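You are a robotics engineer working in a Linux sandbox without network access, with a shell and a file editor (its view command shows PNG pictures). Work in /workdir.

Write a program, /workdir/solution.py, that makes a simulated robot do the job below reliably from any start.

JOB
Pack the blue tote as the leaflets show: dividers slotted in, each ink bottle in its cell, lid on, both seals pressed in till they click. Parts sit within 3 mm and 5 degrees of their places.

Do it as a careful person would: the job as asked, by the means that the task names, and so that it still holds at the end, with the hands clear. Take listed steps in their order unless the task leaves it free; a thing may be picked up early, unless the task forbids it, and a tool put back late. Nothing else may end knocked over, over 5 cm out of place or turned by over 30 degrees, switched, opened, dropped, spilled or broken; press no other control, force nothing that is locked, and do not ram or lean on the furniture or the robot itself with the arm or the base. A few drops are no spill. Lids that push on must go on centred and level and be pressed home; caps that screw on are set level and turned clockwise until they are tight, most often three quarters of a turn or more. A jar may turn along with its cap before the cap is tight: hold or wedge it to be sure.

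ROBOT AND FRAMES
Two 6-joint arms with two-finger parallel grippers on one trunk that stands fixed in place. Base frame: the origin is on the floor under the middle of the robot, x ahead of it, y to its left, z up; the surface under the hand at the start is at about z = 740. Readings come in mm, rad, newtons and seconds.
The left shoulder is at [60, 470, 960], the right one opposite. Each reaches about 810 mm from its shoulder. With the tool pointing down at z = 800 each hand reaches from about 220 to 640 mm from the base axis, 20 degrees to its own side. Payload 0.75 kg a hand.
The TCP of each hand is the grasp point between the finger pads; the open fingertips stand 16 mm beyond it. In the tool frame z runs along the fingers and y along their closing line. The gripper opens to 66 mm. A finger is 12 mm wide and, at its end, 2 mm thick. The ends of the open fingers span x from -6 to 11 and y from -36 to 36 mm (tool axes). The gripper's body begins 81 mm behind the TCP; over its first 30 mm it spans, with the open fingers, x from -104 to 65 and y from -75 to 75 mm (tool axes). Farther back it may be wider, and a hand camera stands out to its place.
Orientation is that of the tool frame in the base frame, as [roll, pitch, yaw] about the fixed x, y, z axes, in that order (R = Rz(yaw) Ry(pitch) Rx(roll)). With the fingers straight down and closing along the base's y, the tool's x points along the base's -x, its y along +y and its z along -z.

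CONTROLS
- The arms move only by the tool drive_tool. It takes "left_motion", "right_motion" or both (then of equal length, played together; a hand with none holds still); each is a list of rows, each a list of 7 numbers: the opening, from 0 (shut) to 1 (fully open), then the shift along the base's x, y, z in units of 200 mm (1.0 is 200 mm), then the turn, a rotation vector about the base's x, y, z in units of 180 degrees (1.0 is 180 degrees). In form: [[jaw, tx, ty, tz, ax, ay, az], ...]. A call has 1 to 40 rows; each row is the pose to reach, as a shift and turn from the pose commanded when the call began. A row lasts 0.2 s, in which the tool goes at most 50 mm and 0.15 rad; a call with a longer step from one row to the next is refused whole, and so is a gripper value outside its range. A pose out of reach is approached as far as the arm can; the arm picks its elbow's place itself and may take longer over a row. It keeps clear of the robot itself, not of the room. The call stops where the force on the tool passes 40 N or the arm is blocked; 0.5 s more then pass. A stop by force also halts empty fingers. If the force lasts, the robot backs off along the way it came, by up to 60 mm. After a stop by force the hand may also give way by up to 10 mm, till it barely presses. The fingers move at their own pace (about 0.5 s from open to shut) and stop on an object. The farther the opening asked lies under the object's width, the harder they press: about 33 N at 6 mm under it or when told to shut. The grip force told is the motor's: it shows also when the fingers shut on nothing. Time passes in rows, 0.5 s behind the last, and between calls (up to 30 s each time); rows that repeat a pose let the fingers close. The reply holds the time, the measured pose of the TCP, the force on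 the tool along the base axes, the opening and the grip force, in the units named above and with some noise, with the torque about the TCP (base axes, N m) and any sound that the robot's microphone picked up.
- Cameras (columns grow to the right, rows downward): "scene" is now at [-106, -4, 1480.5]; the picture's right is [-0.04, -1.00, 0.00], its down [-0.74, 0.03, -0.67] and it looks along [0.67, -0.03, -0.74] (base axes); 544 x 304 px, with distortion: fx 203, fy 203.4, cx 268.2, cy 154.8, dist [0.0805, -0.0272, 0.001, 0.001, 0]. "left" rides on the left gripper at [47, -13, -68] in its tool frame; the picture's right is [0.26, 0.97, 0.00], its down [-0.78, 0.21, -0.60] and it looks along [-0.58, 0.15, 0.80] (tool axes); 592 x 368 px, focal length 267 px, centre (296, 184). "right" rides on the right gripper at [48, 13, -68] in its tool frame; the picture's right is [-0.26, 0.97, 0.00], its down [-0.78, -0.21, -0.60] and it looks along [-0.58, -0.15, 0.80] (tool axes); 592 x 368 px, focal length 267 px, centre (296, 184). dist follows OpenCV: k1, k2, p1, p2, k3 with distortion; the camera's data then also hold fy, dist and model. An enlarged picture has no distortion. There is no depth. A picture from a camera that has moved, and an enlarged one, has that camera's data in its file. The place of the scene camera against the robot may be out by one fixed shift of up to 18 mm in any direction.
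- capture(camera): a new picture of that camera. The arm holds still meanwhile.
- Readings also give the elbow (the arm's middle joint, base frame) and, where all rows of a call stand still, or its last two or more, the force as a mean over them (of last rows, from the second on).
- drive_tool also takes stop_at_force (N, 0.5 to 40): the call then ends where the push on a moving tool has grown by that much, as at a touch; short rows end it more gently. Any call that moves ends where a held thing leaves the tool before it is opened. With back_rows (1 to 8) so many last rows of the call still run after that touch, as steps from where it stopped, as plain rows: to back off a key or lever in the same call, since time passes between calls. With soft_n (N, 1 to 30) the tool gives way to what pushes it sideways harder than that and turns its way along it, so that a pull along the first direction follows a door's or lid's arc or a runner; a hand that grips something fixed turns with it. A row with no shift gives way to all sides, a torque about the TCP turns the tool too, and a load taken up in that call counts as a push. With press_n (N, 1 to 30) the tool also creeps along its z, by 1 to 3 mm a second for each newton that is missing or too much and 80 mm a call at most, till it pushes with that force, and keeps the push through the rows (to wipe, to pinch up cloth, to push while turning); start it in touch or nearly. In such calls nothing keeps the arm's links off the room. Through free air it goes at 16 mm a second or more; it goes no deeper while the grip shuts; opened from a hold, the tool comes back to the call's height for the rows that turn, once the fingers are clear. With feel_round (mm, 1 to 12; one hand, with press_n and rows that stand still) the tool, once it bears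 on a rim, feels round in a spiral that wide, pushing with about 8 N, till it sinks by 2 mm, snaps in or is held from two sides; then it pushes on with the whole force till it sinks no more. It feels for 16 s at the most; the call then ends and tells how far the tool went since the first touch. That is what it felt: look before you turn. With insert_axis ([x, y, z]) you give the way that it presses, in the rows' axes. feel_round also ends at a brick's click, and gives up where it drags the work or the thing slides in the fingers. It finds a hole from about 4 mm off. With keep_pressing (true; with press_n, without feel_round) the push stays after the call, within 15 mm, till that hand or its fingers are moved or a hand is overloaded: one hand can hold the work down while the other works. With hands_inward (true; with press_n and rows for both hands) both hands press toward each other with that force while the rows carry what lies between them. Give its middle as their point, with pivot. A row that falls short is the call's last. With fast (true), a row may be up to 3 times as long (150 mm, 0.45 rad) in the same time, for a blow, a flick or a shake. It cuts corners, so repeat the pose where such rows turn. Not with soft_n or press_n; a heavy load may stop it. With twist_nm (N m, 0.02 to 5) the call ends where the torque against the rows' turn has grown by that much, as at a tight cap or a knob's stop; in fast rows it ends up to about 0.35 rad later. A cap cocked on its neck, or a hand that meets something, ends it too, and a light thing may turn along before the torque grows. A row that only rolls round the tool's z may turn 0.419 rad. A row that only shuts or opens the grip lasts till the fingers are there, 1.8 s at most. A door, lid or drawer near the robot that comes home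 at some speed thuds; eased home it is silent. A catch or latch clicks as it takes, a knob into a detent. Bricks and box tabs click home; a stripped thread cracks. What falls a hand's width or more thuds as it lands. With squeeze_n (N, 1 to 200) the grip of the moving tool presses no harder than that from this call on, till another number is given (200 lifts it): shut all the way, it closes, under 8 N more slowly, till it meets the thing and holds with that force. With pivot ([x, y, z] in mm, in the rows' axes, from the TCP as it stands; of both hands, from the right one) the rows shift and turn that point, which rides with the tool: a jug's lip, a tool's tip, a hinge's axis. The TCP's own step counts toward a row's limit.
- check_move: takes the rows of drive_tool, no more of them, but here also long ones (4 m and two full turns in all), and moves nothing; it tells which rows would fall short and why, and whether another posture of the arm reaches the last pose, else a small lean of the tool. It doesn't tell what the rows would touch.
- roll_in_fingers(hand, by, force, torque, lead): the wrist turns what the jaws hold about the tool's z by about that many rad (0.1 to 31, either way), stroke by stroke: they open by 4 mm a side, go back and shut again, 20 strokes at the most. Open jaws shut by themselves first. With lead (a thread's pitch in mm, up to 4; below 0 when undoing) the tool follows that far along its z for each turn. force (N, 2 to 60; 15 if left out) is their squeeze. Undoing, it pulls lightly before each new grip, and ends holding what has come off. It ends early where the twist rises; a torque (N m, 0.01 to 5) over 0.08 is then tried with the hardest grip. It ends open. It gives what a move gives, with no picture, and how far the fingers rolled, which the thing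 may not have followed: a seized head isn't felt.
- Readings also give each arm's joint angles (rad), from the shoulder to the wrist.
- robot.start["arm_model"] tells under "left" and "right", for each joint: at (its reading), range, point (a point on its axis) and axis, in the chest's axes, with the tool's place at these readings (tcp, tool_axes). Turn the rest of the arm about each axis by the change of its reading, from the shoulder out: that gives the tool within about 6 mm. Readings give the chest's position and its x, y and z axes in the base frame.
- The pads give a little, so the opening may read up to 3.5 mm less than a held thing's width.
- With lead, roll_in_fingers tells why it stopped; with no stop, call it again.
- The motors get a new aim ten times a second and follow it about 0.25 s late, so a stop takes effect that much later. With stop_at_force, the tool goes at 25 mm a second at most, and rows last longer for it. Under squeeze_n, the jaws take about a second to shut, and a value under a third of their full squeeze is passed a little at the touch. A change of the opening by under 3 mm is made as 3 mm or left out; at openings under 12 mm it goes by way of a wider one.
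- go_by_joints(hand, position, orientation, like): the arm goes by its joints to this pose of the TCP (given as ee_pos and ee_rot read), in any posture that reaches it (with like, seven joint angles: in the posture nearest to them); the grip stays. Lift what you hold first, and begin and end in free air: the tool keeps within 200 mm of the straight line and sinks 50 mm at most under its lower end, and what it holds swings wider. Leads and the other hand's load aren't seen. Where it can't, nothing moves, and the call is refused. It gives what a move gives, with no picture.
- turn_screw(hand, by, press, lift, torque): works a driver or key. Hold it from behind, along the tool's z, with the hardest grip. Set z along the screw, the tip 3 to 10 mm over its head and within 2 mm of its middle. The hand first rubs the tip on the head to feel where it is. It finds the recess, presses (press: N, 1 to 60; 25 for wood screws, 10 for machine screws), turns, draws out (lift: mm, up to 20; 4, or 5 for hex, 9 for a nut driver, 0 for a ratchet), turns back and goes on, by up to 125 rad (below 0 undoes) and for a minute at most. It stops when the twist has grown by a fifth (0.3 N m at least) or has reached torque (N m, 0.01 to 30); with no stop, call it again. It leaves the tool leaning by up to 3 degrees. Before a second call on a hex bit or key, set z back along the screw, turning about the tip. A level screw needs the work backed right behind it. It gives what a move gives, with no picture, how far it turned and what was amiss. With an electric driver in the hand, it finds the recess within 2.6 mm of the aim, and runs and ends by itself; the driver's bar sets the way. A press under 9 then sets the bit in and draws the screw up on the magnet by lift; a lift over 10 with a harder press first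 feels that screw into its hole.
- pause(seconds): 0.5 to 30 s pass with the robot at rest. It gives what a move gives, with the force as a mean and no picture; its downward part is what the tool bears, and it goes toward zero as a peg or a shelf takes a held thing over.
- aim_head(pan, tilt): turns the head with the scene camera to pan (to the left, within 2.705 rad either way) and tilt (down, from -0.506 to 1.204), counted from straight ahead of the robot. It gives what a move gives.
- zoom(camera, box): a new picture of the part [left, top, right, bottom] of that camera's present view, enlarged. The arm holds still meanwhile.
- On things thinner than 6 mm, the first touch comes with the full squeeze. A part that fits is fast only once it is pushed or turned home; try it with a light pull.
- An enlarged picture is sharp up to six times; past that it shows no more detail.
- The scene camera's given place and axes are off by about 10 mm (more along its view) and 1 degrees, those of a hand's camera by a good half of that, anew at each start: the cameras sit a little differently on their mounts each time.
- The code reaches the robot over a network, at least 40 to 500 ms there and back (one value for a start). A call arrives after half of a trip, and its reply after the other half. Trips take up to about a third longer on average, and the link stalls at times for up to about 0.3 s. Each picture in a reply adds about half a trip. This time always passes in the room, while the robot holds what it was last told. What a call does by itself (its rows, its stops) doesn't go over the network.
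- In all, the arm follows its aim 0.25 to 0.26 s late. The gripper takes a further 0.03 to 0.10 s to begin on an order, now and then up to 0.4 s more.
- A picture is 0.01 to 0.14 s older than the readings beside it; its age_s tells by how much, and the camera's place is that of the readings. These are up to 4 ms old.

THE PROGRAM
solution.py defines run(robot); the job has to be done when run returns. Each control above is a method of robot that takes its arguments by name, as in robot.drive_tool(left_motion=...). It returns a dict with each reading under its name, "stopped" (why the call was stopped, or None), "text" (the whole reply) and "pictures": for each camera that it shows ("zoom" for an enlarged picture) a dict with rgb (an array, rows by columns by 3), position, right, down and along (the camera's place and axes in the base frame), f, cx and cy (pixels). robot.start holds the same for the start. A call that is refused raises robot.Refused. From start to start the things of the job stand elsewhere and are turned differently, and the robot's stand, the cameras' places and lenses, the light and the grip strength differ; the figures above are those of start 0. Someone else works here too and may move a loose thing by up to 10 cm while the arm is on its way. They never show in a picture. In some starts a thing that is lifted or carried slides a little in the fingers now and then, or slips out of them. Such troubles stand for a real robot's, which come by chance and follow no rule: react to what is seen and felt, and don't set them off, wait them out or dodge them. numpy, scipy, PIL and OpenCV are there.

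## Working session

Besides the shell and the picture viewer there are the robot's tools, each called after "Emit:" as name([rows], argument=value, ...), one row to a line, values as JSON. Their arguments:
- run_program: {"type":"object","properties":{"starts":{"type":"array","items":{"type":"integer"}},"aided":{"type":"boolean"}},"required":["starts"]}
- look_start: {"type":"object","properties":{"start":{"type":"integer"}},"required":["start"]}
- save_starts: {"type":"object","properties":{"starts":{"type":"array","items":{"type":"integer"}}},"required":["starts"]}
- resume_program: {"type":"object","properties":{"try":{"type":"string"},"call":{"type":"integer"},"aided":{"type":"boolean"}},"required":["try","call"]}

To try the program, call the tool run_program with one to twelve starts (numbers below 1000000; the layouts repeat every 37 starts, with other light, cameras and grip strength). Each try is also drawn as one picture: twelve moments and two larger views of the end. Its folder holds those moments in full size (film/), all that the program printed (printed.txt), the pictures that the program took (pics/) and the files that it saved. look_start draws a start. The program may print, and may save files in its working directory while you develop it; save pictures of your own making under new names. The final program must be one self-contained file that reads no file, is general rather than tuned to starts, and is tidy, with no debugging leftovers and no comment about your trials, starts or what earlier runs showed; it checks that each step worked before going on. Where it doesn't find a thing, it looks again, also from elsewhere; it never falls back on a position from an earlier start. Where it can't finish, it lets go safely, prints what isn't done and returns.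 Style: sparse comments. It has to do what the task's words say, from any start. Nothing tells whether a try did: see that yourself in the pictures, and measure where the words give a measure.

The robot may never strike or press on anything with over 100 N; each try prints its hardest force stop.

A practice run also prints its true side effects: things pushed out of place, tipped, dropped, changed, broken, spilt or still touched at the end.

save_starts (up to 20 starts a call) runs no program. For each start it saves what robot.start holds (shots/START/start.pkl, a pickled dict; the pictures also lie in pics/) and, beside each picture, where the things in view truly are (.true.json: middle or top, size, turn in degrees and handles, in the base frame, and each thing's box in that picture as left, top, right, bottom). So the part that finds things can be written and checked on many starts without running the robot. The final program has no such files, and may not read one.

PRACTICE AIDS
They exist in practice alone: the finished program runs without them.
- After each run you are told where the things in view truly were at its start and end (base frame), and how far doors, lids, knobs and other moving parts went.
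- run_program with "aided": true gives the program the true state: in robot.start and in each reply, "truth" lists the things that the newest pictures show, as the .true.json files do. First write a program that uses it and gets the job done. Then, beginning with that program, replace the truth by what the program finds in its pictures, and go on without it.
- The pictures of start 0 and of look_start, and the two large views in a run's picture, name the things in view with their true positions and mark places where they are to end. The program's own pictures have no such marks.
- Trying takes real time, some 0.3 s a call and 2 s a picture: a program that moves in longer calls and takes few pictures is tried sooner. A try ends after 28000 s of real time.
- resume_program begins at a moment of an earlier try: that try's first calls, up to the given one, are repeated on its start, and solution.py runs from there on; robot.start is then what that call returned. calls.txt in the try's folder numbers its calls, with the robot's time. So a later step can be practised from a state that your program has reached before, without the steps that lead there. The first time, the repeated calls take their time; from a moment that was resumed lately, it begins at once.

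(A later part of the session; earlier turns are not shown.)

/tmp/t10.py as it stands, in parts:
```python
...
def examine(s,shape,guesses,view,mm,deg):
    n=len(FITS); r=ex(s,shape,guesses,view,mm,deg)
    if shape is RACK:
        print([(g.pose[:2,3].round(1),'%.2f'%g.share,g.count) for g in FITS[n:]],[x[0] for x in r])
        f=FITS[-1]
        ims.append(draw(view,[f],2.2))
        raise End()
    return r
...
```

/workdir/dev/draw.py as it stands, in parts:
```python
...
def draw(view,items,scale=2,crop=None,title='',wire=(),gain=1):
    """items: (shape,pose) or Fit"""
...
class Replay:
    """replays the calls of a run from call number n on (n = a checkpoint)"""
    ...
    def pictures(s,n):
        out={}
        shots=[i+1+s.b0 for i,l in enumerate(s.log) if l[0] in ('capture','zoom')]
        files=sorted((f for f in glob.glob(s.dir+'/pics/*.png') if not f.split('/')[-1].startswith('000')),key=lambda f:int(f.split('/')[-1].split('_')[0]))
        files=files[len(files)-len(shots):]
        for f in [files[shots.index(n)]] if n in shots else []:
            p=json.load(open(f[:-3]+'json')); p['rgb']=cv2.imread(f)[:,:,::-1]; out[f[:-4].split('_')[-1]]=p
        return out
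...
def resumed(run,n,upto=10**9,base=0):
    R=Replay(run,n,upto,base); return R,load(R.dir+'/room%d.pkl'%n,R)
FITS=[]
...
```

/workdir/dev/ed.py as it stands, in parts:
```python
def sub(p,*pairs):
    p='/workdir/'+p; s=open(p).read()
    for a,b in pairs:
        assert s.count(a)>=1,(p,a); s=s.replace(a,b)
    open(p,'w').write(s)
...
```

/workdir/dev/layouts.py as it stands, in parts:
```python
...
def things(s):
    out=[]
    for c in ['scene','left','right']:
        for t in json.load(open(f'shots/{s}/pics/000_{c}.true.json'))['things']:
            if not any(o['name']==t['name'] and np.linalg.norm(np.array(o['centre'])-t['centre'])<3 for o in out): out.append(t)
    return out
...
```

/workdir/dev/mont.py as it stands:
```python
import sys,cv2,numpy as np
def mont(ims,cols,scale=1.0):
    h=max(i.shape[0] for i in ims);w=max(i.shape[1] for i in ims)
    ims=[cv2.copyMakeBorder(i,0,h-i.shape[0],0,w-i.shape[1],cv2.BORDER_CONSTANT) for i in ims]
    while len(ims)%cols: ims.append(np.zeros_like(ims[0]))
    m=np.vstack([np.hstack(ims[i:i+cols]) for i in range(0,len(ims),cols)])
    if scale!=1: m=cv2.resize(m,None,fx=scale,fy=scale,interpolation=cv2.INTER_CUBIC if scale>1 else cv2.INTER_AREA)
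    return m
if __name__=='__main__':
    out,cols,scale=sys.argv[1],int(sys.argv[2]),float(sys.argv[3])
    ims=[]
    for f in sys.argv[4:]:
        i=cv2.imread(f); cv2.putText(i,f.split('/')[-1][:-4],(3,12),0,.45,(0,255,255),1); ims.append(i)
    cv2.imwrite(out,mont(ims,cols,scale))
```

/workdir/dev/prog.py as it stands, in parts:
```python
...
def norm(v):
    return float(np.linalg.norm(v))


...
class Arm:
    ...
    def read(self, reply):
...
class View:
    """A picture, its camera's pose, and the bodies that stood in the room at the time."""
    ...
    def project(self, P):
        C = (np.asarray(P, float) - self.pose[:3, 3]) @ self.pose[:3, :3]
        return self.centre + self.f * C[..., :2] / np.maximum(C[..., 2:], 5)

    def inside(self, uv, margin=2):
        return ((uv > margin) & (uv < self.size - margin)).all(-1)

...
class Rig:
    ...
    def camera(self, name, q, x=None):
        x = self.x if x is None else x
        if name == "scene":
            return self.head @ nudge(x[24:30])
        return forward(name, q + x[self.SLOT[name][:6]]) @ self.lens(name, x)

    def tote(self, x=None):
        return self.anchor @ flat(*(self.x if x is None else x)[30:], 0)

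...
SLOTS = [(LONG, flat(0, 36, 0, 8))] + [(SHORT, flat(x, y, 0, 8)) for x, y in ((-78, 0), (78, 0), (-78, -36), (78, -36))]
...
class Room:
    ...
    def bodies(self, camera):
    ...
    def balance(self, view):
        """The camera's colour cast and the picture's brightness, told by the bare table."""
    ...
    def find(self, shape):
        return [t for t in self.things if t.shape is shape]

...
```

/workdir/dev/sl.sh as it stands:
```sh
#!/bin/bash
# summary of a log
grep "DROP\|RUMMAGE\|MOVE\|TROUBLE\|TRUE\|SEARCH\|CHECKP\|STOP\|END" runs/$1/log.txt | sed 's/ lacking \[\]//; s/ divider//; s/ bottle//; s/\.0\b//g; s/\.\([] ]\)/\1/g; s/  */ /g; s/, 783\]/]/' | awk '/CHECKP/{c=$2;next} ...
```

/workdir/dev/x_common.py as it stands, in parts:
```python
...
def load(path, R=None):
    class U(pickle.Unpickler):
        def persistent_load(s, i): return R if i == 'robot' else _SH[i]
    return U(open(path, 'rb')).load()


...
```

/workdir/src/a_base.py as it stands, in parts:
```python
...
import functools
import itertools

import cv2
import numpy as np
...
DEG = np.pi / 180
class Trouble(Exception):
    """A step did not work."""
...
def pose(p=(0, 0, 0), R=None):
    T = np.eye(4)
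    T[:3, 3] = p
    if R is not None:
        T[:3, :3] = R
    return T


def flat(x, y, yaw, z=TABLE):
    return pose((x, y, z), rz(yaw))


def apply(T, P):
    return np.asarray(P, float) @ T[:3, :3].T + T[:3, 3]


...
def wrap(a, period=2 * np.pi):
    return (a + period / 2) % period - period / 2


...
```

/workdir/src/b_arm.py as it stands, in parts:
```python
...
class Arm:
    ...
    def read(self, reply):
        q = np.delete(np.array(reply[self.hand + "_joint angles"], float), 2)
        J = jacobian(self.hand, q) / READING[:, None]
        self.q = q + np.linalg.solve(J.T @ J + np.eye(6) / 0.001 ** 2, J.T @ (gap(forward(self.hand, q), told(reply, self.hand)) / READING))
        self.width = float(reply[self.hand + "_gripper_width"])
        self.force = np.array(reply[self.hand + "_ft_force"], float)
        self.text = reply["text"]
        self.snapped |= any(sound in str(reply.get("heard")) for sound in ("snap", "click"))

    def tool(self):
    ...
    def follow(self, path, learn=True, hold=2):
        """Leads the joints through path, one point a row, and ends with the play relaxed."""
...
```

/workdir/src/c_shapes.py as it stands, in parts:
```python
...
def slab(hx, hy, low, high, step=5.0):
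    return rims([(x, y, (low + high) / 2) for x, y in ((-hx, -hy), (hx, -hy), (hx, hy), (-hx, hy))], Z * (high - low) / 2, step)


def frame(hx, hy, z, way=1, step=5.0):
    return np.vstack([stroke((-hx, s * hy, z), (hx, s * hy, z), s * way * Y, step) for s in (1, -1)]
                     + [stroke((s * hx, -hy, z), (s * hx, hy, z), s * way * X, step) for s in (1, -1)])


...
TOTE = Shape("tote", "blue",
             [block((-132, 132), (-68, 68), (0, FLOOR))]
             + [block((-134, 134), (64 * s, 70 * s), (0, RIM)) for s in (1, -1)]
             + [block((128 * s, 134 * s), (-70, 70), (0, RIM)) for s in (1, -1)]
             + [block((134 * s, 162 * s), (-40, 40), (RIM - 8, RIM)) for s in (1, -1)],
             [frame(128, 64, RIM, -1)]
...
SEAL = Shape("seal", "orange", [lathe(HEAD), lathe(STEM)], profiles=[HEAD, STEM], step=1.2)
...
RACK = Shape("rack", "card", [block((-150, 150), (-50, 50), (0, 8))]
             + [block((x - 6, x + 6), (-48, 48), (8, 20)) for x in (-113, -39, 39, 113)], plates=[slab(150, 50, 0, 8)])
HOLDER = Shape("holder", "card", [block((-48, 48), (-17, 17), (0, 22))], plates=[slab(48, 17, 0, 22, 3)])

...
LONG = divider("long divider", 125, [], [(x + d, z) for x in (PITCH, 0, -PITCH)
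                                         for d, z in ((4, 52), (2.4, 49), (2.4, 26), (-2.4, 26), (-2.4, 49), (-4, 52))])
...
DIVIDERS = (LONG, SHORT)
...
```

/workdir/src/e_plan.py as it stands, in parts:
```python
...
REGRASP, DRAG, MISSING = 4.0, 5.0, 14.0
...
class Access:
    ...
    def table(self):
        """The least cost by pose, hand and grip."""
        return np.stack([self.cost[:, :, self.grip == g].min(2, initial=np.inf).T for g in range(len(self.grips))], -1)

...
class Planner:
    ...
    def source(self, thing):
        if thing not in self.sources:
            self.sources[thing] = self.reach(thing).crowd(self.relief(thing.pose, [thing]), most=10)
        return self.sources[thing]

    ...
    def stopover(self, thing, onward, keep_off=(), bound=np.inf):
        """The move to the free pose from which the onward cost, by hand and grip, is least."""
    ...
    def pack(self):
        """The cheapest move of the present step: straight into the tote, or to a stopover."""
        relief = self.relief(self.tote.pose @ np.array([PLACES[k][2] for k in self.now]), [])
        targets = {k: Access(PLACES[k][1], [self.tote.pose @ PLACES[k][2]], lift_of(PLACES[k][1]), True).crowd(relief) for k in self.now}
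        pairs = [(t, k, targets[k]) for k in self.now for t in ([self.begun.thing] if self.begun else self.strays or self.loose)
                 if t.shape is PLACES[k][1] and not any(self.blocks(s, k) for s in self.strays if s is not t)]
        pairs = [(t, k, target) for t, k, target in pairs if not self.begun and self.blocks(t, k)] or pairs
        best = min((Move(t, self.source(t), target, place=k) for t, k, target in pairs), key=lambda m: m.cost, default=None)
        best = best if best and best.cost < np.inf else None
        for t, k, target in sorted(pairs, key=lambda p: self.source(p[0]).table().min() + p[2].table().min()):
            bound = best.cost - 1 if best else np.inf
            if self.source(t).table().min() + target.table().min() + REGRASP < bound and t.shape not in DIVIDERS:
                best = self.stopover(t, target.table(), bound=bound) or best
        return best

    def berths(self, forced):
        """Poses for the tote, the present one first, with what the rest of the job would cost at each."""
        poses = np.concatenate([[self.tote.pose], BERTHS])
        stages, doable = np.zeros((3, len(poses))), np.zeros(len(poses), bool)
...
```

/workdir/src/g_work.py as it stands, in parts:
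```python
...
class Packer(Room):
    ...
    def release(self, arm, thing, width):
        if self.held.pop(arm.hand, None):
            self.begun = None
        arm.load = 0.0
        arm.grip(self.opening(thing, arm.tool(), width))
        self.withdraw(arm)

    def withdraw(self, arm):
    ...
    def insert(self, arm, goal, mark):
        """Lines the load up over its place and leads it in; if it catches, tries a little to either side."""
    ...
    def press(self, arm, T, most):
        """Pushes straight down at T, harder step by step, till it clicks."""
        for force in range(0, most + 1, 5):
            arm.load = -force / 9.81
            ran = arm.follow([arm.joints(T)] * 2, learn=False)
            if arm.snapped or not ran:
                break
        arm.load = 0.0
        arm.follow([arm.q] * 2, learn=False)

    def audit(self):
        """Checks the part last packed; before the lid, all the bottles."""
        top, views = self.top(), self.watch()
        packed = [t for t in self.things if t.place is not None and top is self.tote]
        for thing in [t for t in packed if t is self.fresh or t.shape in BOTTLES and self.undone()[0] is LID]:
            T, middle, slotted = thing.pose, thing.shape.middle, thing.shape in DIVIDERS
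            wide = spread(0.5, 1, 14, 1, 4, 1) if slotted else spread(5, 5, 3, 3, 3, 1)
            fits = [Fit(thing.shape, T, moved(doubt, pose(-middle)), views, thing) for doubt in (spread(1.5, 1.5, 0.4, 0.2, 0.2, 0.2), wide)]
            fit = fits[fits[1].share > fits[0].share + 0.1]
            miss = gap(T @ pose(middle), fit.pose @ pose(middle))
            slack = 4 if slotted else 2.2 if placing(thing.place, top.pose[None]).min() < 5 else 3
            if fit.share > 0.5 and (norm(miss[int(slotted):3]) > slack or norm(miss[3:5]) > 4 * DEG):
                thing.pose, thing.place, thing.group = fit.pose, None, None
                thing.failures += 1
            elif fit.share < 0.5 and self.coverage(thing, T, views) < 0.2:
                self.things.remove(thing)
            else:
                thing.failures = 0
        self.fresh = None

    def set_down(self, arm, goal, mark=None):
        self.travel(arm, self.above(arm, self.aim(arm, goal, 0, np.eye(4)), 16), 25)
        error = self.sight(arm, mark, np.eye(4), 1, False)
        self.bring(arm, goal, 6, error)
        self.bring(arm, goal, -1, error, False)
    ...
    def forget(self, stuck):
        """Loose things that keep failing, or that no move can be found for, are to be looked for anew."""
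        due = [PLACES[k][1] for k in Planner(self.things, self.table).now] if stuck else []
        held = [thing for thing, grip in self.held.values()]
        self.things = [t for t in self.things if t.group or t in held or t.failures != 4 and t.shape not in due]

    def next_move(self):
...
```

```bash
cd /workdir; dev/sl.sh 040_start452 | cut -c1-150 | tail -9; grep -n -B62 -A22 "seal does not go" runs/040_start452/log.txt | grep -v "tote s\|tote l\|tote r" | cut -c1-190
```

```text
832  STOP 852 stopped in row 8 (right hand): the held thing left the tool; the commanded pose is now the measured one
832 TROUBLE the arm was stopped
858 MOVE right lid [ 468 -427]->[499 -20] place 12 cost 1 tilt 36,36 cpu 4 => [0 0 0] tilt 0 yaw -1 tote [505, -21] -90
913 MOVE right seal [ 432 -306]->[ 498 -167] place 14 cost 2.8 tilt 15,75 cpu 1 => [0 1 0] tilt 0 yaw 13 tote [505, -21] -90
962 MOVE right seal [ 362 -307]->[ 374 -304] place None cost 9.1 tilt 14,14 cpu 1 => [ 7.2 -0.2 0 ] tilt 91 yaw 40 tote [505, -21] -90
994 MOVE right seal [ 379 -305]->[499 127] place 13 cost 3.3 tilt 30,59 cpu 1
994 TROUBLE the seal does not go in
1091 MOVE right seal [ 432 -294]->[499 127] place 13 cost 2.7 tilt 51,59 cpu 0 => [1 0.6 1 ] tilt 0 yaw 21 tote [506, -21] -91
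1091 END 0 1828.2 cpu 97.827285742
646-   fit403 seal r n[60] s0.58 d[ 0.4 -0.1  1.1 -0.4  0.   0. ] sd[0.2 0.1 0.2 0.4 0.1 0.1]
647-   fit404 seal r n[75] s0.93 d[-0.3 -0.4  0.4  0.1 -0.  -0. ] sd[0.2 0.1 0.3 0.4 0.1 0.1]
648-   grip 38.1 
649-   grip 16.3 
650-   withdraw true[-295.3  111.3   18. ] tilt92
651-   fit405 lid r n[30] s1.00 d[-0.5  2.4  1.1  0.2  0.2 -0.4] sd[0.6 0.9 0.9 0.3 0.2 0.2]
652-   fit406 lid s n[50] s1.00 d[ 0.1 -0.1 -0.  -0.   0.  -0.1] sd[0.3 0.4 0.3 0.  0.  0.1]
653-   fit407 lid l n[102] s0.98 d[-0.1 -0.4 -0.1 -0.  -0.  -0.1] sd[0.3 0.2 0.2 0.  0.  0.1]
654-   fit408 seal r+s+l n[11, 0, 11] s0.56 d[ 3.1  0.2  3.  -0.3 -1.9 -0.1] sd[0.1 0.1 0.2 0.5 0.5 0.6]
655-   fit409 seal r+s+l n[7, 0, 27] s0.71 d[ 3.5 -0.8  2.   0.1 -3.9  0.3] sd[0.1 0.2 0.2 0.5 0.6 0.6]
656-   bring h20 miss[-0.5 -0.3 -1.1] F[ 0.5  0.7 -1.9] true[147.   -1.7 107. ] tilt3
657-   fit410 lid r n[27] s1.00 d[ 0.1  0.6  0.3  0.  -0.  -0. ] sd[0.7 1.  0.9 0.3 0.2 0.2]
658-   fit411 lid s n[56] s1.00 d[ 0.1  0.   0.   0.  -0.   0. ] sd[0.2 0.4 0.3 0.  0.  0.1]
659-   fit412 lid l n[112] s0.97 d[-0.1 -0.3 -0.1 -0.  -0.  -0. ] sd[0.3 0.2 0.2 0.  0.  0.1]
660-   fit413 seal r+s+l n[7, 0, 24] s0.63 d[-0.1  0.3 -0.2  0.3 -0.1 -0.1] sd[0.1 0.2 0.2 0.5 0.5 0.6]
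661-   fit414 seal r+s+l n[10, 0, 22] s0.64 d[-0.7  0.5  0.   0.2 -2.1 -0.1] sd[0.1 0.1 0.2 0.5 0.7 0.6]
662-   bring h20 miss[-0.2  0.   0.6] F[ -4.8 -10.4   1.4] true[147.   -2.7 110. ] tilt3
663-   bring h7 miss[-0.5  1.5  4.4] F[0.6 1.1 1.4] true[148.   -2.7 101. ] tilt3
664-   fit415 lid r n[27] s1.00 d[-0.6 -0.1  0.  -0.   0.1 -0. ] sd[0.7 1.  0.9 0.3 0.2 0.2]
665-   fit416 lid s n[63] s1.00 d[-0.6  0.3  0.   0.   0.  -0.1] sd[0.2 0.4 0.3 0.  0.  0.1]
666-   fit417 lid l n[108] s0.96 d[-0.8  0.1 -0.2 -0.  -0.  -0.2] sd[0.3 0.2 0.2 0.  0.  0.1]
667-   fit418 seal r+s+l n[7, 0, 17] s0.73 d[ 0.3 -0.3  0.8  0.   0.1  0.1] sd[0.2 0.1 0.2 0.6 0.7 0.6]
668-   fit419 seal r+s+l n[9, 0, 21] s0.91 d[ 0.1 -0.3  0.8  0.   1.6  0.1] sd[0.5 0.2 0.2 0.6 2.3 0.6]
669-   bring h24 miss[-0.1 -1.3 -7.9] F[ 6.6 15.  -5.9] true[146.   -2.7 104. ] tilt1
670-   fit420 lid r n[27] s1.00 d[-0.5  0.   0.1  0.   0.1 -0.1] sd[0.7 0.9 0.9 0.3 0.2 0.2]
671-   fit421 lid s n[54] s1.00 d[-0.6  0.3  0.   0.   0.  -0.1] sd[0.2 0.4 0.3 0.  0.  0.1]
672-   fit422 lid l n[112] s0.97 d[-0.9  0.  -0.1 -0.  -0.  -0.2] sd[0.3 0.2 0.2 0.  0.  0.1]
673-   fit423 seal r+s+l n[5, 0, 20] s0.66 d[ 0.3 -0.   0.2  0.4 -1.2  0. ] sd[0.1 0.2 0.2 0.5 0.6 0.6]
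674-   fit424 seal r+s+l n[6, 0, 19] s0.66 d[ 0.3  0.   0.1  0.3 -1.8  0. ] sd[0.1 0.1 0.2 0.6 0.7 0.6]
675-   bring h20 miss[-0.3  0.4 -1.4] F[ 4.8  8.7 -4.2] true[147.   -3.7 107. ] tilt3
676-   fit425 lid r n[27] s1.00 d[ 0.2  0.2  0.1  0.  -0.  -0. ] sd[0.7 0.9 0.9 0.3 0.2 0.2]
677-   fit426 lid s n[55] s1.00 d[-0.3  0.3  0.   0.   0.  -0.2] sd[0.2 0.4 0.3 0.  0.  0.1]
678-   fit427 lid l n[111] s0.97 d[-0.5  0.1 -0.1 -0.  -0.  -0.2] sd[0.3 0.2 0.2 0.  0.  0.1]
679-   fit428 seal r+s+l n[6, 0, 21] s0.61 d[ 0.   0.   0.1  0.4 -0.4  0. ] sd[0.1 0.1 0.2 0.5 0.5 0.6]
680-   fit429 seal r+s+l n[6, 0, 23] s0.67 d[ 0.1  0.   0.1  0.4 -0.6  0. ] sd[0.1 0.1 0.2 0.4 0.6 0.6]
681-   bring h20 miss[-0.4 -0.2 -1.3] F[-2.7 -4.3  0.9] true[146.   -3.7 107. ] tilt3
682-   bring h7 miss[ 1.3  1.  10.5] F[2.1 4.  1.4] true[147.   -5.7 106. ] tilt4
683-   fit430 lid r n[26] s1.00 d[-0.1 -0.1 -0.  -0.   0.  -0. ] sd[0.7 1.  0.9 0.3 0.2 0.2]
684-   fit431 lid s n[57] s1.00 d[-0.5  0.4  0.   0.   0.  -0.2] sd[0.2 0.4 0.3 0.  0.  0.1]
685-   fit432 lid l n[114] s0.97 d[-0.7  0.2 -0.2 -0.  -0.  -0.2] sd[0.3 0.2 0.2 0.  0.  0.1]
686-   fit433 seal r+s+l n[6, 0, 24] s0.70 d[0.  0.  0.  0.2 0.2 0. ] sd[0.1 0.1 0.2 0.5 0.5 0.6]
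687-   fit434 seal r+s+l n[5, 0, 23] s0.67 d[ 0.   0.1 -0.1  0.2  0.3 -0. ] sd[0.1 0.1 0.2 0.5 0.6 0.6]
688-   bring h24 miss[ 0.2 -0.4 -4.3] F[-3.4 -8.4  0.8] true[146.   -4.7 108. ] tilt3
689-   fit435 lid r n[26] s1.00 d[ 0.9 -0.6 -0.4 -0.1 -0.1  0. ] sd[0.7 0.9 0.9 0.3 0.2 0.2]
690-   fit436 lid s n[52] s1.00 d[-0.2  0.3  0.   0.   0.  -0.2] sd[0.2 0.4 0.3 0.  0.  0.1]
691-   fit437 lid l n[111] s0.95 d[-0.5 -0.1 -0.1 -0.  -0.  -0.2] sd[0.3 0.2 0.3 0.  0.  0.1]
692-   fit438 seal r+s+l n[12, 0, 23] s0.78 d[-0.4  0.9  0.1  0.6 -0.4 -0.2] sd[0.1 0.1 0.1 0.4 0.5 0.6]
693-   fit439 seal r+s+l n[12, 0, 22] s0.76 d[-0.4  0.9  0.1  0.7 -0.6 -0.2] sd[0.1 0.1 0.1 0.4 0.6 0.6]
694-   bring h20 miss[ 0.3  0.4 -0.2] F[ 0.3 -0.9 -0.7] true[149.   -1.6 107. ] tilt4
695-   fit440 lid r n[26] s1.00 d[-0.9  0.6  0.4  0.1  0.1 -0. ] sd[0.7 1.  0.9 0.3 0.2 0.2]
696-   fit441 lid s n[56] s1.00 d[-0.2  0.2  0.   0.   0.  -0.1] sd[0.2 0.4 0.3 0.  0.  0.1]
697-   fit442 lid l n[112] s0.97 d[-0.4 -0.  -0.1 -0.  -0.  -0.2] sd[0.3 0.2 0.2 0.  0.  0.1]
698-   fit443 seal r+s+l n[5, 0, 25] s0.65 d[ 0.2 -0.8 -0.5 -0.1  0.1  0.2] sd[0.1 0.1 0.2 0.4 0.5 0.6]
699-   fit444 seal r+s+l n[5, 0, 25] s0.65 d[ 0.2 -0.7 -0.5 -0.1  0.3  0.2] sd[0.1 0.1 0.2 0.5 0.6 0.6]
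700-   bring h20 miss[-0.1  0.2 -2.7] F[ 3.   7.1 -3.6] true[149.   -2.6 106. ] tilt3
701-   bring h7 miss[ 1.6  2.6 10.2] F[-4.3 -8.2  5. ] true[151.   -4.6 106. ] tilt4
702-   fit445 lid r n[26] s1.00 d[-0.3  0.1  0.1  0.   0.  -0. ] sd[0.7 1.  0.9 0.3 0.2 0.2]
703-   fit446 lid s n[58] s1.00 d[-0.7  0.5  0.   0.   0.  -0.2] sd[0.2 0.4 0.3 0.  0.  0.1]
704-   fit447 lid l n[108] s0.93 d[-0.9  0.1 -0.1 -0.  -0.  -0.2] sd[0.3 0.2 0.3 0.  0.  0.1]
705-   fit448 seal r+s+l n[9, 0, 21] s0.73 d[-0.5  0.6 -0.1 -0.1 -0.7 -0.2] sd[0.1 0.1 0.1 0.4 0.4 0.6]
706-   fit449 seal r+s+l n[6, 0, 24] s0.71 d[-0.   0.   0.3  0.4  1.1 -0. ] sd[0.1 0.1 0.2 0.4 0.6 0.6]
707-   bring h24 miss[ 0.7 -0.5 -6.6] F[ 1.  -2.4 -2.1] true[148.   -2.7 106. ] tilt3
708:TROUBLE the seal does not go in
709-   withdraw true[148.   -3.7 110. ] tilt3
710-CHECKPOINT 1091 t 1740.5
711-   fit450 lid s n[143] s1.00 d[ 0.  -0.1 -0.  -0.   0.   0. ] sd[0.2 0.4 0.4 0.1 0.1 0.1]
712-   fit451 lid l n[43] s1.00 d[ 0.3 -0.6 -4.4 -0.2  0.4 -0.1] sd[0.4 0.2 0.5 0.1 0.1 0.1]
713-MOVE right seal [ 432. -294.]->[499. 127.] place 13 cost 2.7 tilt 51,59 cpu 0 lacking []
714-   withdraw true[-279.4   78.6  400. ] tilt72
715-   fit452 lid r n[29] s1.00 d[-0.5  3.4  1.7  0.3  0.2 -0.3] sd[0.6 0.9 0.9 0.3 0.2 0.2]
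716-   fit453 lid s n[54] s1.00 d[ 0.1 -0.1 -0.  -0.  -0.  -0. ] sd[0.2 0.4 0.3 0.  0.  0.1]
717-   fit454 lid l n[107] s0.95 d[ 0.2 -0.2 -0.2 -0.   0.   0. ] sd[0.3 0.2 0.2 0.  0.  0.1]
718-   fit455 seal r+s+l n[6, 0, 32] s0.67 d[-1.  -0.6 -2.6  0.1  0.1  0.2] sd[0.1 0.2 0.2 0.5 0.5 0.6]
719-   fit456 seal r+s+l n[7, 0, 33] s0.70 d[-1.1 -0.6 -2.7  0.1  0.1  0.2] sd[0.1 0.2 0.2 0.5 0.6 0.6]
720-   bring h20 miss[ 1.1 -0.2  0.4] F[-0.6 -2.8  0.6] true[147.   -3.2 111. ] tilt4
721-   fit457 lid r n[26] s1.00 d[ 0.1 -0.4 -0.2 -0.   0.  -0.1] sd[0.7 0.9 0.9 0.3 0.2 0.2]
722-   fit458 lid s n[53] s1.00 d[ 0.1  0.2  0.   0.   0.  -0. ] sd[0.2 0.4 0.3 0.  0.  0.1]
723-   fit459 lid l n[107] s0.92 d[ 0.2 -0.2 -0.2 -0.   0.   0. ] sd[0.3 0.2 0.2 0.  0.  0.1]
724-   fit460 seal r+s+l n[11, 0, 28] s0.66 d[-0.8  0.4  0.4  0.5 -0.4 -0.1] sd[0.1 0.1 0.1 0.5 0.5 0.6]
725-   fit461 seal r+s+l n[12, 0, 26] s0.63 d[-0.8  0.5  0.3  0.4 -1.2 -0.1] sd[0.1 0.1 0.1 0.5 0.6 0.6]
726-   bring h20 miss[0.4 0.1 0.5] F[ 0.8  3.2 -1.9] true[147.   -1.2 111. ] tilt5
727-   bring h7 miss[1.6 1.2 4.6] F[ 4.5  7.8 -2.6] true[148.   -2.2 102. ] tilt5
728-   fit462 lid r n[26] s1.00 d[-0.6  0.1  0.2  0.   0.   0. ] sd[0.7 1.  0.9 0.3 0.2 0.2]
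729-   fit463 lid s n[65] s1.00 d[-0.3  0.3  0.   0.   0.  -0. ] sd[0.2 0.4 0.3 0.  0.  0.1]
730-   fit464 lid l n[108] s0.96 d[-0.3 -0.1 -0.1  0.   0.   0.1] sd[0.3 0.2 0.3 0.  0.  0.1]
```

```bash
cd /workdir; tail -12 runs/040_start452/log.txt | cut -c1-220; cat > /tmp/st.py <<'E'
import glob,re,numpy as np
rows=[]
for f in sorted(glob.glob('/workdir/runs/03[4-9]_*/log.txt')+glob.glob('/workdir/runs/04*/log.txt')):
    L=open(f).read().split('\n')
    for i,l in enumerate(L):
        m=re.match(r'\s+bring h7 miss\[\s*(\S+)\s+(\S+)\s+(\S+)\s*\].*?(true.*)?$',l)
        if m:
            nxt=[x for x in L[i+1:i+22] if not x.strip().startswith('fit')]
            n=0
            while n<len(nxt) and nxt[n].strip().startswith('push'): n+=1
            rows.append((float(m.group(3)),n,f.split('/')[-2][:3]+f.split('/')[-2][9:],m.group(4) and m.group(4).replace(' ','')[4:]))
rows.sort()
print(len(rows),np.histogram([r[0] for r in rows],np.arange(-2,14))[0])
print([r for r in rows if r[0]>3.2])
print([r for r in rows if r[0]<=3.2 and r[1] in (0,12)])
print(np.bincount([r[1] for r in rows]))
E
python /tmp/st.py
```

```text
   push 25 [ 1.4  2.3 10.6] [-2.7 -6.7 20.2] [([506.0, -19.0, 837.0], 0), ([509.0, 128.0, 842.0], 5), ([504.0, -167.0, 830.0], 0)]
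   push 30 [ 1.1  2.3 10.5] [-1.5 -3.9 21.2] [([506.0, -19.0, 837.0], 0), ([509.0, 128.0, 842.0], 5), ([504.0, -167.0, 830.0], 0)]
   push 35 [ 1.   2.4 10.4] [ 3.1  4.8 23.9] [([506.0, -19.0, 837.0], 0), ([509.0, 128.0, 842.0], 5), ([504.0, -167.0, 830.0], 0)]
   push 40 [ 1.   2.5 10.3] [-3.2 -6.8 30.1] [([506.0, -19.0, 837.0], 0), ([509.0, 128.0, 842.0], 5), ([504.0, -167.0, 830.0], 0)]
  SOUND 1133 ['heard: snap']
   push 45 [-1.3  0.8 -3.3] [-0.9  0.3 26.1] [([506.0, -20.0, 837.0], 0), ([507.0, 126.0, 831.0], 3), ([504.0, -168.0, 830.0], 0)]
  SOUND 1134 ['heard: pop']
   grip 38.4 true[148.   -1.2  91. ] tilt0
   withdraw true[148.   -1.2  91. ] tilt0
   grip 66.0 true[148.   -1.2  91. ] tilt0
   TRUE seal [1.  0.6 1. ] tilt 0 yaw 21.0 tote [506.0, -21.0, 783.0] -91.0
END 0 1828.2 cpu 97.827285742
97 [ 6 23 29 17  8  6  2  0  0  3  0  0  2  0  0]
[(3.3, 4, '038422', '[-145.4-0.8100.]tilt1'), (3.3, 5, '037387', '[-145.51.6100.]tilt1'), (3.5, 5, '040446', '[-146.50.499.]tilt1'), (3.5, 5, '040456', '[146.5-1.2100.]tilt0'), (3.7, 6, '035198', '[147.6-0.9101.]tilt0'), (4.4, 0, '040452', '[148.-2.7101.]tilt3'), (4.6, 8, '040452', '[148.-2.2102.]tilt5'), (7.1, 0, '035213', '[153.-3.106.]tilt4'), (7.4, 0, '035213', '[152.-2.106.]tilt1'), (7.8, 0, '035213', '[151.-2.106.]tilt1'), (10.2, 0, '040452', '[151.-4.6106.]tilt4'), (10.5, 0, '040452', '[147.-5.7106.]tilt4')]
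[(-0.5, 0, '038403', '[-96.3-32.341.]tilt1')]
[ 7  0  0  0 10 52 26  0  2]
```

```bash
cd /workdir; cat runs/03*/log.txt runs/04*/log.txt | grep SOUND | sed 's/SOUND [0-9]* //' | sort | uniq -c; grep -B3 -A4 "pop" runs/0[2-4]*/log.txt | cut -c1-230 | head -60; cat > /tmp/t14.py <<'E'
exec(open('/workdir/dev/draw.py').read())
R=Replay('040_start452')
for k in range(1130,1140):
    n,a,r=R.log[k-1]
    if n=='drive_tool': print(k,np.array(a['right_motion'])[:,:4]*[66,200,200,200],r['right_ee_pos'],r['right_ft_force'],r.get('heard'),r['right_gripper_width'],[o for o in r.get('truth') or [] if 'orange' in o['name']][:1])
print(R.log[1133][2]['text'][:600])
E
python /tmp/t14.py | cut -c1-420; ls runs/040_start452; cat runs/040_start452/printed.txt
```

```text
      2   ['heard: pop']
     91   ['heard: snap']
      2   ['heard: thud']
runs/040_start452/log.txt-   push 40 [ 1.   2.5 10.3] [-3.2 -6.8 30.1] [([506.0, -19.0, 837.0], 0), ([509.0, 128.0, 842.0], 5), ([504.0, -167.0, 830.0], 0)]
runs/040_start452/log.txt-  SOUND 1133 ['heard: snap']
runs/040_start452/log.txt-   push 45 [-1.3  0.8 -3.3] [-0.9  0.3 26.1] [([506.0, -20.0, 837.0], 0), ([507.0, 126.0, 831.0], 3), ([504.0, -168.0, 830.0], 0)]
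runs/040_start452/log.txt:  SOUND 1134 ['heard: pop']
runs/040_start452/log.txt-   grip 38.4 true[148.   -1.2  91. ] tilt0
runs/040_start452/log.txt-   withdraw true[148.   -1.2  91. ] tilt0
runs/040_start452/log.txt-   grip 66.0 true[148.   -1.2  91. ] tilt0
runs/040_start452/log.txt-   TRUE seal [1.  0.6 1. ] tilt 0 yaw 21.0 tote [506.0, -21.0, 783.0] -91.0
--
runs/040_start456/log.txt-   push 25 [0.5 0.2 1.2] [-4.2 -0.1 19.7] [([512.0, 82.0, 837.0], 0), ([532.0, 227.0, 831.0], 0)]
runs/040_start456/log.txt-  SOUND 902 ['heard: snap']
runs/040_start456/log.txt-   push 30 [0.9 0.1 0.4] [-4.7  1.  21.4] [([511.0, 82.0, 838.0], 0), ([532.0, 227.0, 830.0], 0)]
runs/040_start456/log.txt:  SOUND 903 ['heard: pop']
runs/040_start456/log.txt-  SOUND 904 ['heard: snap']
runs/040_start456/log.txt-   grip 27.2 true[146.4  -0.2  90. ] tilt0
runs/040_start456/log.txt-   withdraw true[146.4  -0.2  90. ] tilt0
runs/040_start456/log.txt-   TRUE seal [-0.6  0.4  0. ] tilt 0 yaw 1.0 tote [512.0, 82.0, 783.0] 82.0
1130 [[  0.    -2.71  -1.09  -8.38]
 [  0.    -5.11  -4.19 -20.73]
 [  0.    -5.11  -4.19 -20.73]
 [  0.    -5.11  -4.19 -20.73]
 [  0.    -5.11  -4.19 -20.73]
 [  0.    -1.42  -2.4  -10.09]] [478.5, 143.4, 860.3] [-1.5, -3.9, 21.2] None 16.2 [{'name': 'orange seal', 'centre': [509.0, 128.0, 842.0], 'size': [18.0, 18.0, 32.0], 'yaw': -161.0, 'tilt': 5, 'foot_top_z': [825.0, 859.0]}]
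1131 [[  0.    -1.6   -2.25  -8.92]
 [  0.    -3.26  -5.86 -21.11]
 [  0.    -3.26  -5.86 -21.11]
 [  0.    -3.26  -5.86 -21.11]
 [  0.    -3.26  -5.86 -21.11]
 [  0.    -1.49  -2.53 -10.04]] [478.4, 143.3, 860.2] [3.1, 4.8, 23.9] None 16.2 [{'name': 'orange seal', 'centre': [509.0, 128.0, 842.0], 'size': [18.0, 18.0, 32.0], 'yaw': -161.0, 'tilt': 5, 'foot_top_z': [825.0, 859.0]}]
1132 [[  0.    -1.7   -2.35  -9.  ]
 [  0.    -3.41  -6.14 -20.99]
 [  0.    -3.41  -6.14 -20.99]
 [  0.    -3.41  -6.14 -20.99]
 [  0.    -3.41  -6.14 -20.99]
 [  0.    -1.55  -2.66  -9.99]] [478.5, 143.4, 860.2] [-3.2, -6.8, 30.1] None 16.3 [{'name': 'orange seal', 'centre': [509.0, 128.0, 842.0], 'size': [18.0, 18.0, 32.0], 'yaw': -161.0, 'tilt': 5, 'foot_top_z': [825.0, 859.0]}]
1133 [[  0.    -1.46  -2.47  -8.61]
 [  0.    -3.36  -6.23 -20.42]
 [  0.    -3.36  -6.23 -20.42]
 [  0.    -3.36  -6.23 -20.42]
 [  0.    -3.36  -6.23 -20.42]
 [  0.    -1.62  -2.78  -9.93]] [476.3, 141.7, 846.5] [-0.9, 0.3, 26.1] snap 16.3 [{'name': 'orange seal', 'centre': [507.0, 126.0, 831.0], 'size': [18.0, 18.0, 32.0], 'yaw': -161.0, 'tilt': 3, 'foot_top_z': [814.0, 847.0]}]
1134 [[ 0.    4.22  8.15 28.89]
 [ 0.    7.85 15.21 58.23]
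 [ 0.   10.88 21.16 87.97]
 [ 0.   10.88 21.16 87.97]
 [ 0.   10.88 21.16 87.97]
 [ 0.   10.88 21.16 87.97]
 [ 0.   10.88 21.16 87.97]
 [ 0.   10.88 21.16 87.97]] [477.3, 141.6, 848.1] [5.1, 10.3, -3.3] pop 16.3 [{'name': 'orange seal', 'centre': [507.0, 126.0, 832.0], 'size': [18.0, 18.0, 32.0], 'yaw': -160.0, 'tilt': 3, 'foot_top_z': [815.0, 849.0]}]
1135 [[38.  0.  0.  0.]
 [38.  0.  0.  0.]
 [38.  0.  0.  0.]
 [38.  0.  0.  0.]] [476.6, 141.9, 847.7] [5.9, 11.7, -4.9] None 38.4 [{'name': 'orange seal', 'centre': [508.0, 127.0, 831.0], 'size': [18.0, 18.0, 32.0], 'yaw': -160.0, 'tilt': 0, 'foot_top_z': [815.0, 847.0]}]
1136 [[38.    0.25 -0.79  3.54]
 [38.    0.25 -1.33 11.61]
 [38.    0.28 -1.64 19.1 ]
 [38.    0.31 -1.96 26.6 ]
 [38.    0.31 -1.96 26.6 ]
 [38.    0.31 -1.96 26.6 ]
 [38.    0.48 -0.67 23.79]] [476.4, 141.2, 864.2] [3.2, 5.5, -4.0] None 38.4 [{'name': 'orange seal', 'centre': [508.0, 127.0, 831.0], 'size': [18.0, 18.0, 32.0], 'yaw': -160.0, 'tilt': 0, 'foot_top_z': [815.0, 847.0]}]
1137 [[  38.     -0.16   -0.21   -0.55]
 [  38.      0.17   -0.6    11.13]
 [  38.      0.23   -1.31   25.7 ]
 [  38.      2.     -4.85   31.68]
 [  38.     11.    -14.99   34.99]
 [  38.     20.65  -26.58   38.52]
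 [  38.     30.75  -39.62   42.23]
 [  38.     41.09  -54.13   46.05]
 [  38.     51.45  -70.05   49.92]
 [  38.     61.56  -87.33   53.79]
 [  38.     71.17 -105.85   57.62]
 [  38.     80.03 -125.47   61.36]
 [  38.     87.9  -146.01   65.  ]
 [  38.     94.55 -167.25   68.53]
 [  38.     97.39 -178.15   70.28]
 [  38.     99.81 -188.93   71.98]
 [  38.    101.87 -199.94   73.69]
 [  38.    103.51 -210.79   75.38]
 [  38.    104.76 -221.77   77.08]
 [  38.    105.57 -232.55   78.78]
 [  38.    105.97 -243.36   80.51]
 [  38.    105.94 -253.92   82.26]
 [  38.    105.48 -264.42   84.05]
 [  38.    104.62 -274.63   85.89]
 [  38.    103.34 -284.7    87.8 ]
 [  38.    101.67 -294.44   89.78]
 [  38.     99.62 -303.96   91.84]
 [  38.     97.21 -313.14   94.  ]
 [  38.     94.44 -322.02   96.27]
 [  38.     91.36 -330.55   98.66]
 [  38.     87.98 -338.74  101.17]
 [  38.     84.32 -346.57  103.82]
 [  38.     80.42 -354.02  106.6 ]
 [  38.     76.28 -361.12  109.54]
 [  38.     71.95 -367.82  112.63]
 [  38.     67.43 -374.18  115.88]
 [  38.     62.79 -380.14  119.26]
 [  38.     57.99 -385.78  122.83]
 [  38.     53.13 -391.03  126.51]
 [  38.     48.16 -395.98  130.39]] [527.6, -246.7, 1007.3] [12.3, 6.2, 1.4] None 38.4 [{'name': 'orange seal', 'centre': [508.0, 127.0, 831.0], 'size': [18.0, 18.0, 32.0], 'yaw': -160.0, 'tilt': 0, 'foot_top_z': [815.0, 847.0]}]
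1138 [[  38.    -10.06   -8.91    8.12]
 [  38.    -20.18  -16.64   16.75]
 [  38.    -30.22  -23.31   25.79]
 [  38.    -40.07  -29.07   35.15]
 [  38.    -49.64  -34.03   44.69]
 [  38.    -58.85  -38.32   54.31]
 [  38.    -67.65  -42.04   63.87]
 [  38.    -75.98  -45.28   73.24]
 [  38.    -83.82  -48.13   82.32]
 [  38.    -91.12  -50.63   90.99]
 [  38.    -97.87  -52.83   99.16]
 [  38.   -104.06  -54.78  106.76]
 [  38.   -109.65  -56.49  113.7 ]
 [  38.   -114.65  -57.99  119.96]
 [  38.   -114.65  -57.99  119.96]
 [  38.   -114.65  -57.99  119.96]
 [  38.   -111.86  -56.75  118.91]] [414.5, -306.9, 1134.8] [-6.0, -1.2, -4.6] None 38.4 [{'name': 'orange seal', 'centre': [508.0, 127.0, 831.0], 'size': [18.0, 18.0, 32.0], 'yaw': -160.0, 'tilt': 0, 'foot_top_z': [815.0, 847.0]}]
1139 [[66.  0.  0.  0.]
 [66.  0.  0.  0.]
 [66.  0.  0.  0.]] [414.7, -306.8, 1135.0] [-4.2, -0.9, -2.4] None 66.0 [{'name': 'orange seal', 'centre': [508.0, 127.0, 831.0], 'size': [18.0, 18.0, 32.0], 'yaw': -160.0, 'tilt': 0, 'foot_top_z': [815.0, 847.0]}]
time_s: 1810.1
left_ee_pos: [407.6, 313.5, 1134.3]
left_ee_rot: [-2.285, 0.005, 3.142]
left_ft_force: [-0.2, 0.6, 0.4]
left_mean force: [-0.17, 0.1, 0.11]
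left_wrist_torque: [-0.02, 0.0, 0.01]
left_gripper_width: 65.6
left_finger_force: 0.1
left_joint angles: [0.016, -0.042, 0.0, 1.602, 0.855, 1.564, 0.012]
left_elbow: [107.0, 469.0, 1262.0]
right_ee_pos: [477.3, 141.6, 848.1]
right_ee_rot: [3.135, -1.168, 0.59]
right_ft_force: [5.1, 10.3, -3.3]
right_mean force: [5.66, 10.29, -3.34]
right_wrist_torque: [-0.04, 0.04, 0.07]
right_gripper_width: 16.3
right_finger_force: 33.6
right_joint angles: 
calls.txt
film
film.png
fits
log.txt
pics
printed.txt
rec.pkl
room1091.pkl
room131.pkl
room193.pkl
room246.pkl
room304.pkl
room334.pkl
room389.pkl
room42.pkl
room456.pkl
room521.pkl
room574.pkl
room623.pkl
room689.pkl
room746.pkl
room781.pkl
room832.pkl
room858.pkl
room913.pkl
room962.pkl
room994.pkl
solution.py
trying again: the arm was stopped
trying again: the seal does not go in
undone 0
```

```bash
cd /workdir; cat > /tmp/t15.py <<'E'
import glob,pickle,numpy as np
np.set_printoptions(precision=1,suppress=True,linewidth=200)
rows=[]
for d in sorted(glob.glob('/workdir/runs/03[5-8]_*')+glob.glob('/workdir/runs/040_*')):
    L=[l for l in pickle.load(open(d+'/rec.pkl','rb')) if not isinstance(l[2],str)]
    for i,(n,a,r) in enumerate(L):
        if n=='drive_tool' and 'snap' in str(r.get('heard')) and [v for k,v in a.items() if 'motion' in k][0][0][0]==0 and i+2<len(L):
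            h=[k for k in a if 'motion' in k][0][:-7]
            p=np.array([L[j][2][h+'_ee_pos'] for j in range(i-1,i+3)]); F=np.array([L[j][2][h+'_ft_force'] for j in range(i-1,i+3)])
            rows.append((d[-12:],np.r_[np.diff(p[:,2]),np.linalg.norm(np.diff(p[:,:2],axis=0),axis=1),F[:,2]],[L[j][2].get('heard') for j in (i+1,i+2)],r.get('heard')))
A=np.array([r[1] for r in rows]); print(len(A),'dz snap,relax,open | dxy | Fz before,snap,relax,open'); print(np.percentile(A,[0,5,25,50,75,95,100],axis=0))
for r in sorted(rows,key=lambda r:-r[1][1])[:8]+[r for r in rows if r[2][0]]: print(r)
E
python /tmp/t15.py
```

```text
90 dz snap,relax,open | dxy | Fz before,snap,relax,open
[[-13.7  -0.3  -1.5   0.    0.    0.   12.9  14.3  -4.1  -4.9]
 [ -1.3  -0.1  -0.6   0.1   0.1   0.   13.8  15.9  -3.5  -3. ]
 [ -1.1   0.1  -0.1   0.3   0.2   0.1  15.2  17.9  -1.3  -1.2]
 [ -1.    0.2   0.1   0.4   0.3   0.3  17.   19.1  -0.5  -0.4]
 [ -0.9   0.4   0.3   0.5   0.3   0.6  18.1  20.9   0.4   0.3]
 [ -0.7   0.6   0.8   0.7   0.5   1.1  20.9  23.6   1.4   1.9]
 [ -0.4   1.6   1.2   2.8   1.    1.5  30.1  26.1   3.3   3.6]]
('040_start452', array([-13.7,   1.6,  -0.4,   2.8,   1. ,   0.8,  30.1,  26.1,  -3.3,  -4.9]), ['pop', None], 'snap')
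('036_start377', array([-1.1,  0.8,  0.1,  0. ,  0.5,  0.1, 18.3, 21.9, -0.1,  0.3]), [None, None], 'snap')
('037_start388', array([-1. ,  0.8,  0.1,  0.3,  0.4,  0.4, 17.2, 18.1,  1. ,  0.4]), [None, None], 'snap')
('040_start475', array([-1.3,  0.8,  0.3,  0.8,  0.3,  1. , 18.3, 20. ,  0.1, -0.1]), [None, None], 'snap')
('035_start200', array([-0.8,  0.6,  0. ,  0.3,  0.7,  0.3, 19. , 22.3, -3.6, -3.1]), [None, None], 'snap')
('037_start387', array([-0.7,  0.6,  0.2,  0.8,  0.4,  0.7, 20.1, 20.2,  0.6,  0.3]), [None, None], 'snap')
('035_start216', array([-1.3,  0.5, -0.4,  0.3,  0.3,  0.8, 17.6, 19. ,  0.1, -1.1]), [None, None], 'snap')
('035_start216', array([-1.1,  0.5,  0.1,  0.3,  0.3,  0. , 17.3, 18.3, -1.3, -0.6]), [None, None], 'snap')
('040_start452', array([-13.7,   1.6,  -0.4,   2.8,   1. ,   0.8,  30.1,  26.1,  -3.3,  -4.9]), ['pop', None], 'snap')
('040_start456', array([-0.8,  0.5,  0.1,  0.5,  0.3,  0.4, 19.7, 21.4, -3.8, -3. ]), ['pop', 'snap'], 'snap')
```

```bash
cd /workdir; python - <<'E'
import sys; sys.path.insert(0,'/workdir/dev')
from ed import *
sub('src/c_shapes.py',('''for x in (-113, -39, 39, 113)], plates=[slab(150, 50, 0, 8)])''','''for x in (-113, -39, 39, 113)],
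             [frame(150, 50, 8)], [row for row in slab(150, 50, 0, 8) if row[2] < 1])'''))
sub('src/b_arm.py',('''        self.snapped |= any(sound in str(reply.get("heard")) for sound in ("snap", "click"))
''','''        for sound in re.findall("snap|click|pop", str(reply.get("heard"))):
            self.snapped = sound != "pop"
'''))
sub('src/a_base.py',('import itertools\n','import itertools\nimport re\n'))
sub('src/g_work.py',('''        """Pushes straight down at T, harder step by step, till it clicks."""''','''        """Pushes straight down at T, harder step by step, till it clicks; a light push then stays, so as not to undo that."""'''),
('''        arm.load = 0.0
        arm.follow([arm.q] * 2, learn=False)

    def audit''','''        arm.load = -0.7 * arm.snapped
        arm.follow([arm.q] * 2, learn=False)
        arm.load = 0.0

    def audit'''),
('''            thing.failures = 0
        else:
            self.fresh, self.left = thing, []
''','''            thing.failures = 0
        elif thing.shape is SEAL and not arm.snapped:
            thing.place = thing.group = None
            raise Trouble("the seal has come out of its catch")
        else:
            self.fresh, self.left = thing, []
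'''),
('''        held = [thing for thing, grip in self.held.values()]
        self.things = [t for t in self.things if t.group or t in held or t.failures != 4 and t.shape not in due]
''','''        kept = [thing for thing, grip in self.held.values()] + self.find(RACK)
        self.things = [t for t in self.things if t.group is TOTE or t in kept or t.failures != 4 and t.shape not in due]
'''))
sub('src/e_plan.py',('''                best = self.stopover(t, target.table(), bound=bound) or best
        return best
''','''                best = self.stopover(t, target.table(), bound=bound) or best
        for t, k, target in pairs:
            if not best and t.shape not in DIVIDERS and self.source(t).table().min() > 3:
                best = self.stopover(t, np.minimum(target.table(), 2 * REGRASP))
        return best
'''))
E
python dev/build.py; cat > /tmp/t11.py <<'E'
exec(open('/workdir/dev/draw.py').read())
res=[]
for d in sorted(glob.glob('/workdir/runs/03[6789]_*')+glob.glob('/workdir/runs/040_*')):
    run=os.path.basename(d)
    n=min(int(f.split('room')[-1][:-4]) for f in glob.glob(d+'/room*.pkl'))
    R,room=resumed(run,n); room.trims={}
    tr=[l[2]['truth'] for l in R.log[:n] if l[2].get('truth')]
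    long=[o for t in tr for o in t if 'long' in o['name']]; tote=[o for t in tr for o in t if 'blue tote' in o['name']]
    views=[]
    for k in range(n+1,n+60):
        l=R.log[k-1]
        if l[0] not in ('zoom','capture'): break
        if l[1]['camera']=='scene':
            v=View(list(R.pictures(k).values())[0],'scene'); v.pose=room.rig.camera('scene',None); v.bodies=room.bodies('scene'); room.balance(v); views.append(v)
    bias=room.tote.pose[:2,3]-np.array(tote[-1]['centre'][:2]); o=long[-1]; yaw=wrap(o['yaw']*DEG+np.pi/2,np.pi)-np.pi/2
    T=flat(*(np.array(o['centre'][:2])+bias),yaw)@pose((0,-36,0))
    pick=lambda sh,T:max([v for v in views if v.inside(v.project(apply(T,sh.corners))).all()],key=lambda v:v.f)
    rack=room.examine(RACK,[T],pick(RACK,T),11,4)[0][1]; room.things.append(rack); row=[]
    for kind,at in SLOTS:
        v=pick(kind,rack.pose@at); v.bodies=room.bodies('scene')
        f=room.examine(kind,[rack.pose@at],v,2,1); row.append(FITS[-1].share)
        if kind is LONG and f: room.things.append(f[0][1])
    res.append(row); FITS.clear()
    if sorted(row)[1]<0.65 or min(row)>0.45: print(run,np.array(row))
print(np.percentile(res,[0,10,50,90,100],axis=0))
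E
python /tmp/t11.py
```

```text
036_start375 [0.93 0.96 0.97 0.99 0.52]
037_start387 [0.95 0.87 0.9  0.93 0.46]
037_start393 [0.96 0.99 0.98 0.96 0.49]
037_start395 [0.93 0.93 0.97 0.96 0.46]
037_start402 [0.92 0.99 1.   0.99 0.48]
037_start404 [0.98 0.96 0.99 0.97 0.46]
038_start399 [0.87 0.96 0.98 0.96 0.46]
038_start408 [0.95 0.92 0.94 0.98 0.58]
038_start414 [0.83 0.92 0.93 0.92 0.46]
038_start424 [0.96 0.96 0.98 0.98 0.53]
039_start437 [0.99 0.99 0.94 0.99 0.47]
039_start439 [0.94 0.97 0.99 0.99 0.49]
040_start442 [0.87 0.93 0.97 0.93 0.46]
040_start447 [0.84 0.98 0.94 0.97 0.52]
040_start463 [0.96 0.92 0.97 0.92 0.48]
040_start465 [0.96 0.93 0.96 0.94 0.51]
040_start475 [0.96 0.94 0.97 0.99 0.56]
[[0.83 0.87 0.88 0.87 0.34]
 [0.87 0.91 0.91 0.92 0.37]
 [0.95 0.94 0.96 0.96 0.42]
 [0.98 0.98 0.99 0.99 0.5 ]
 [0.99 1.   1.   1.   0.58]]
```

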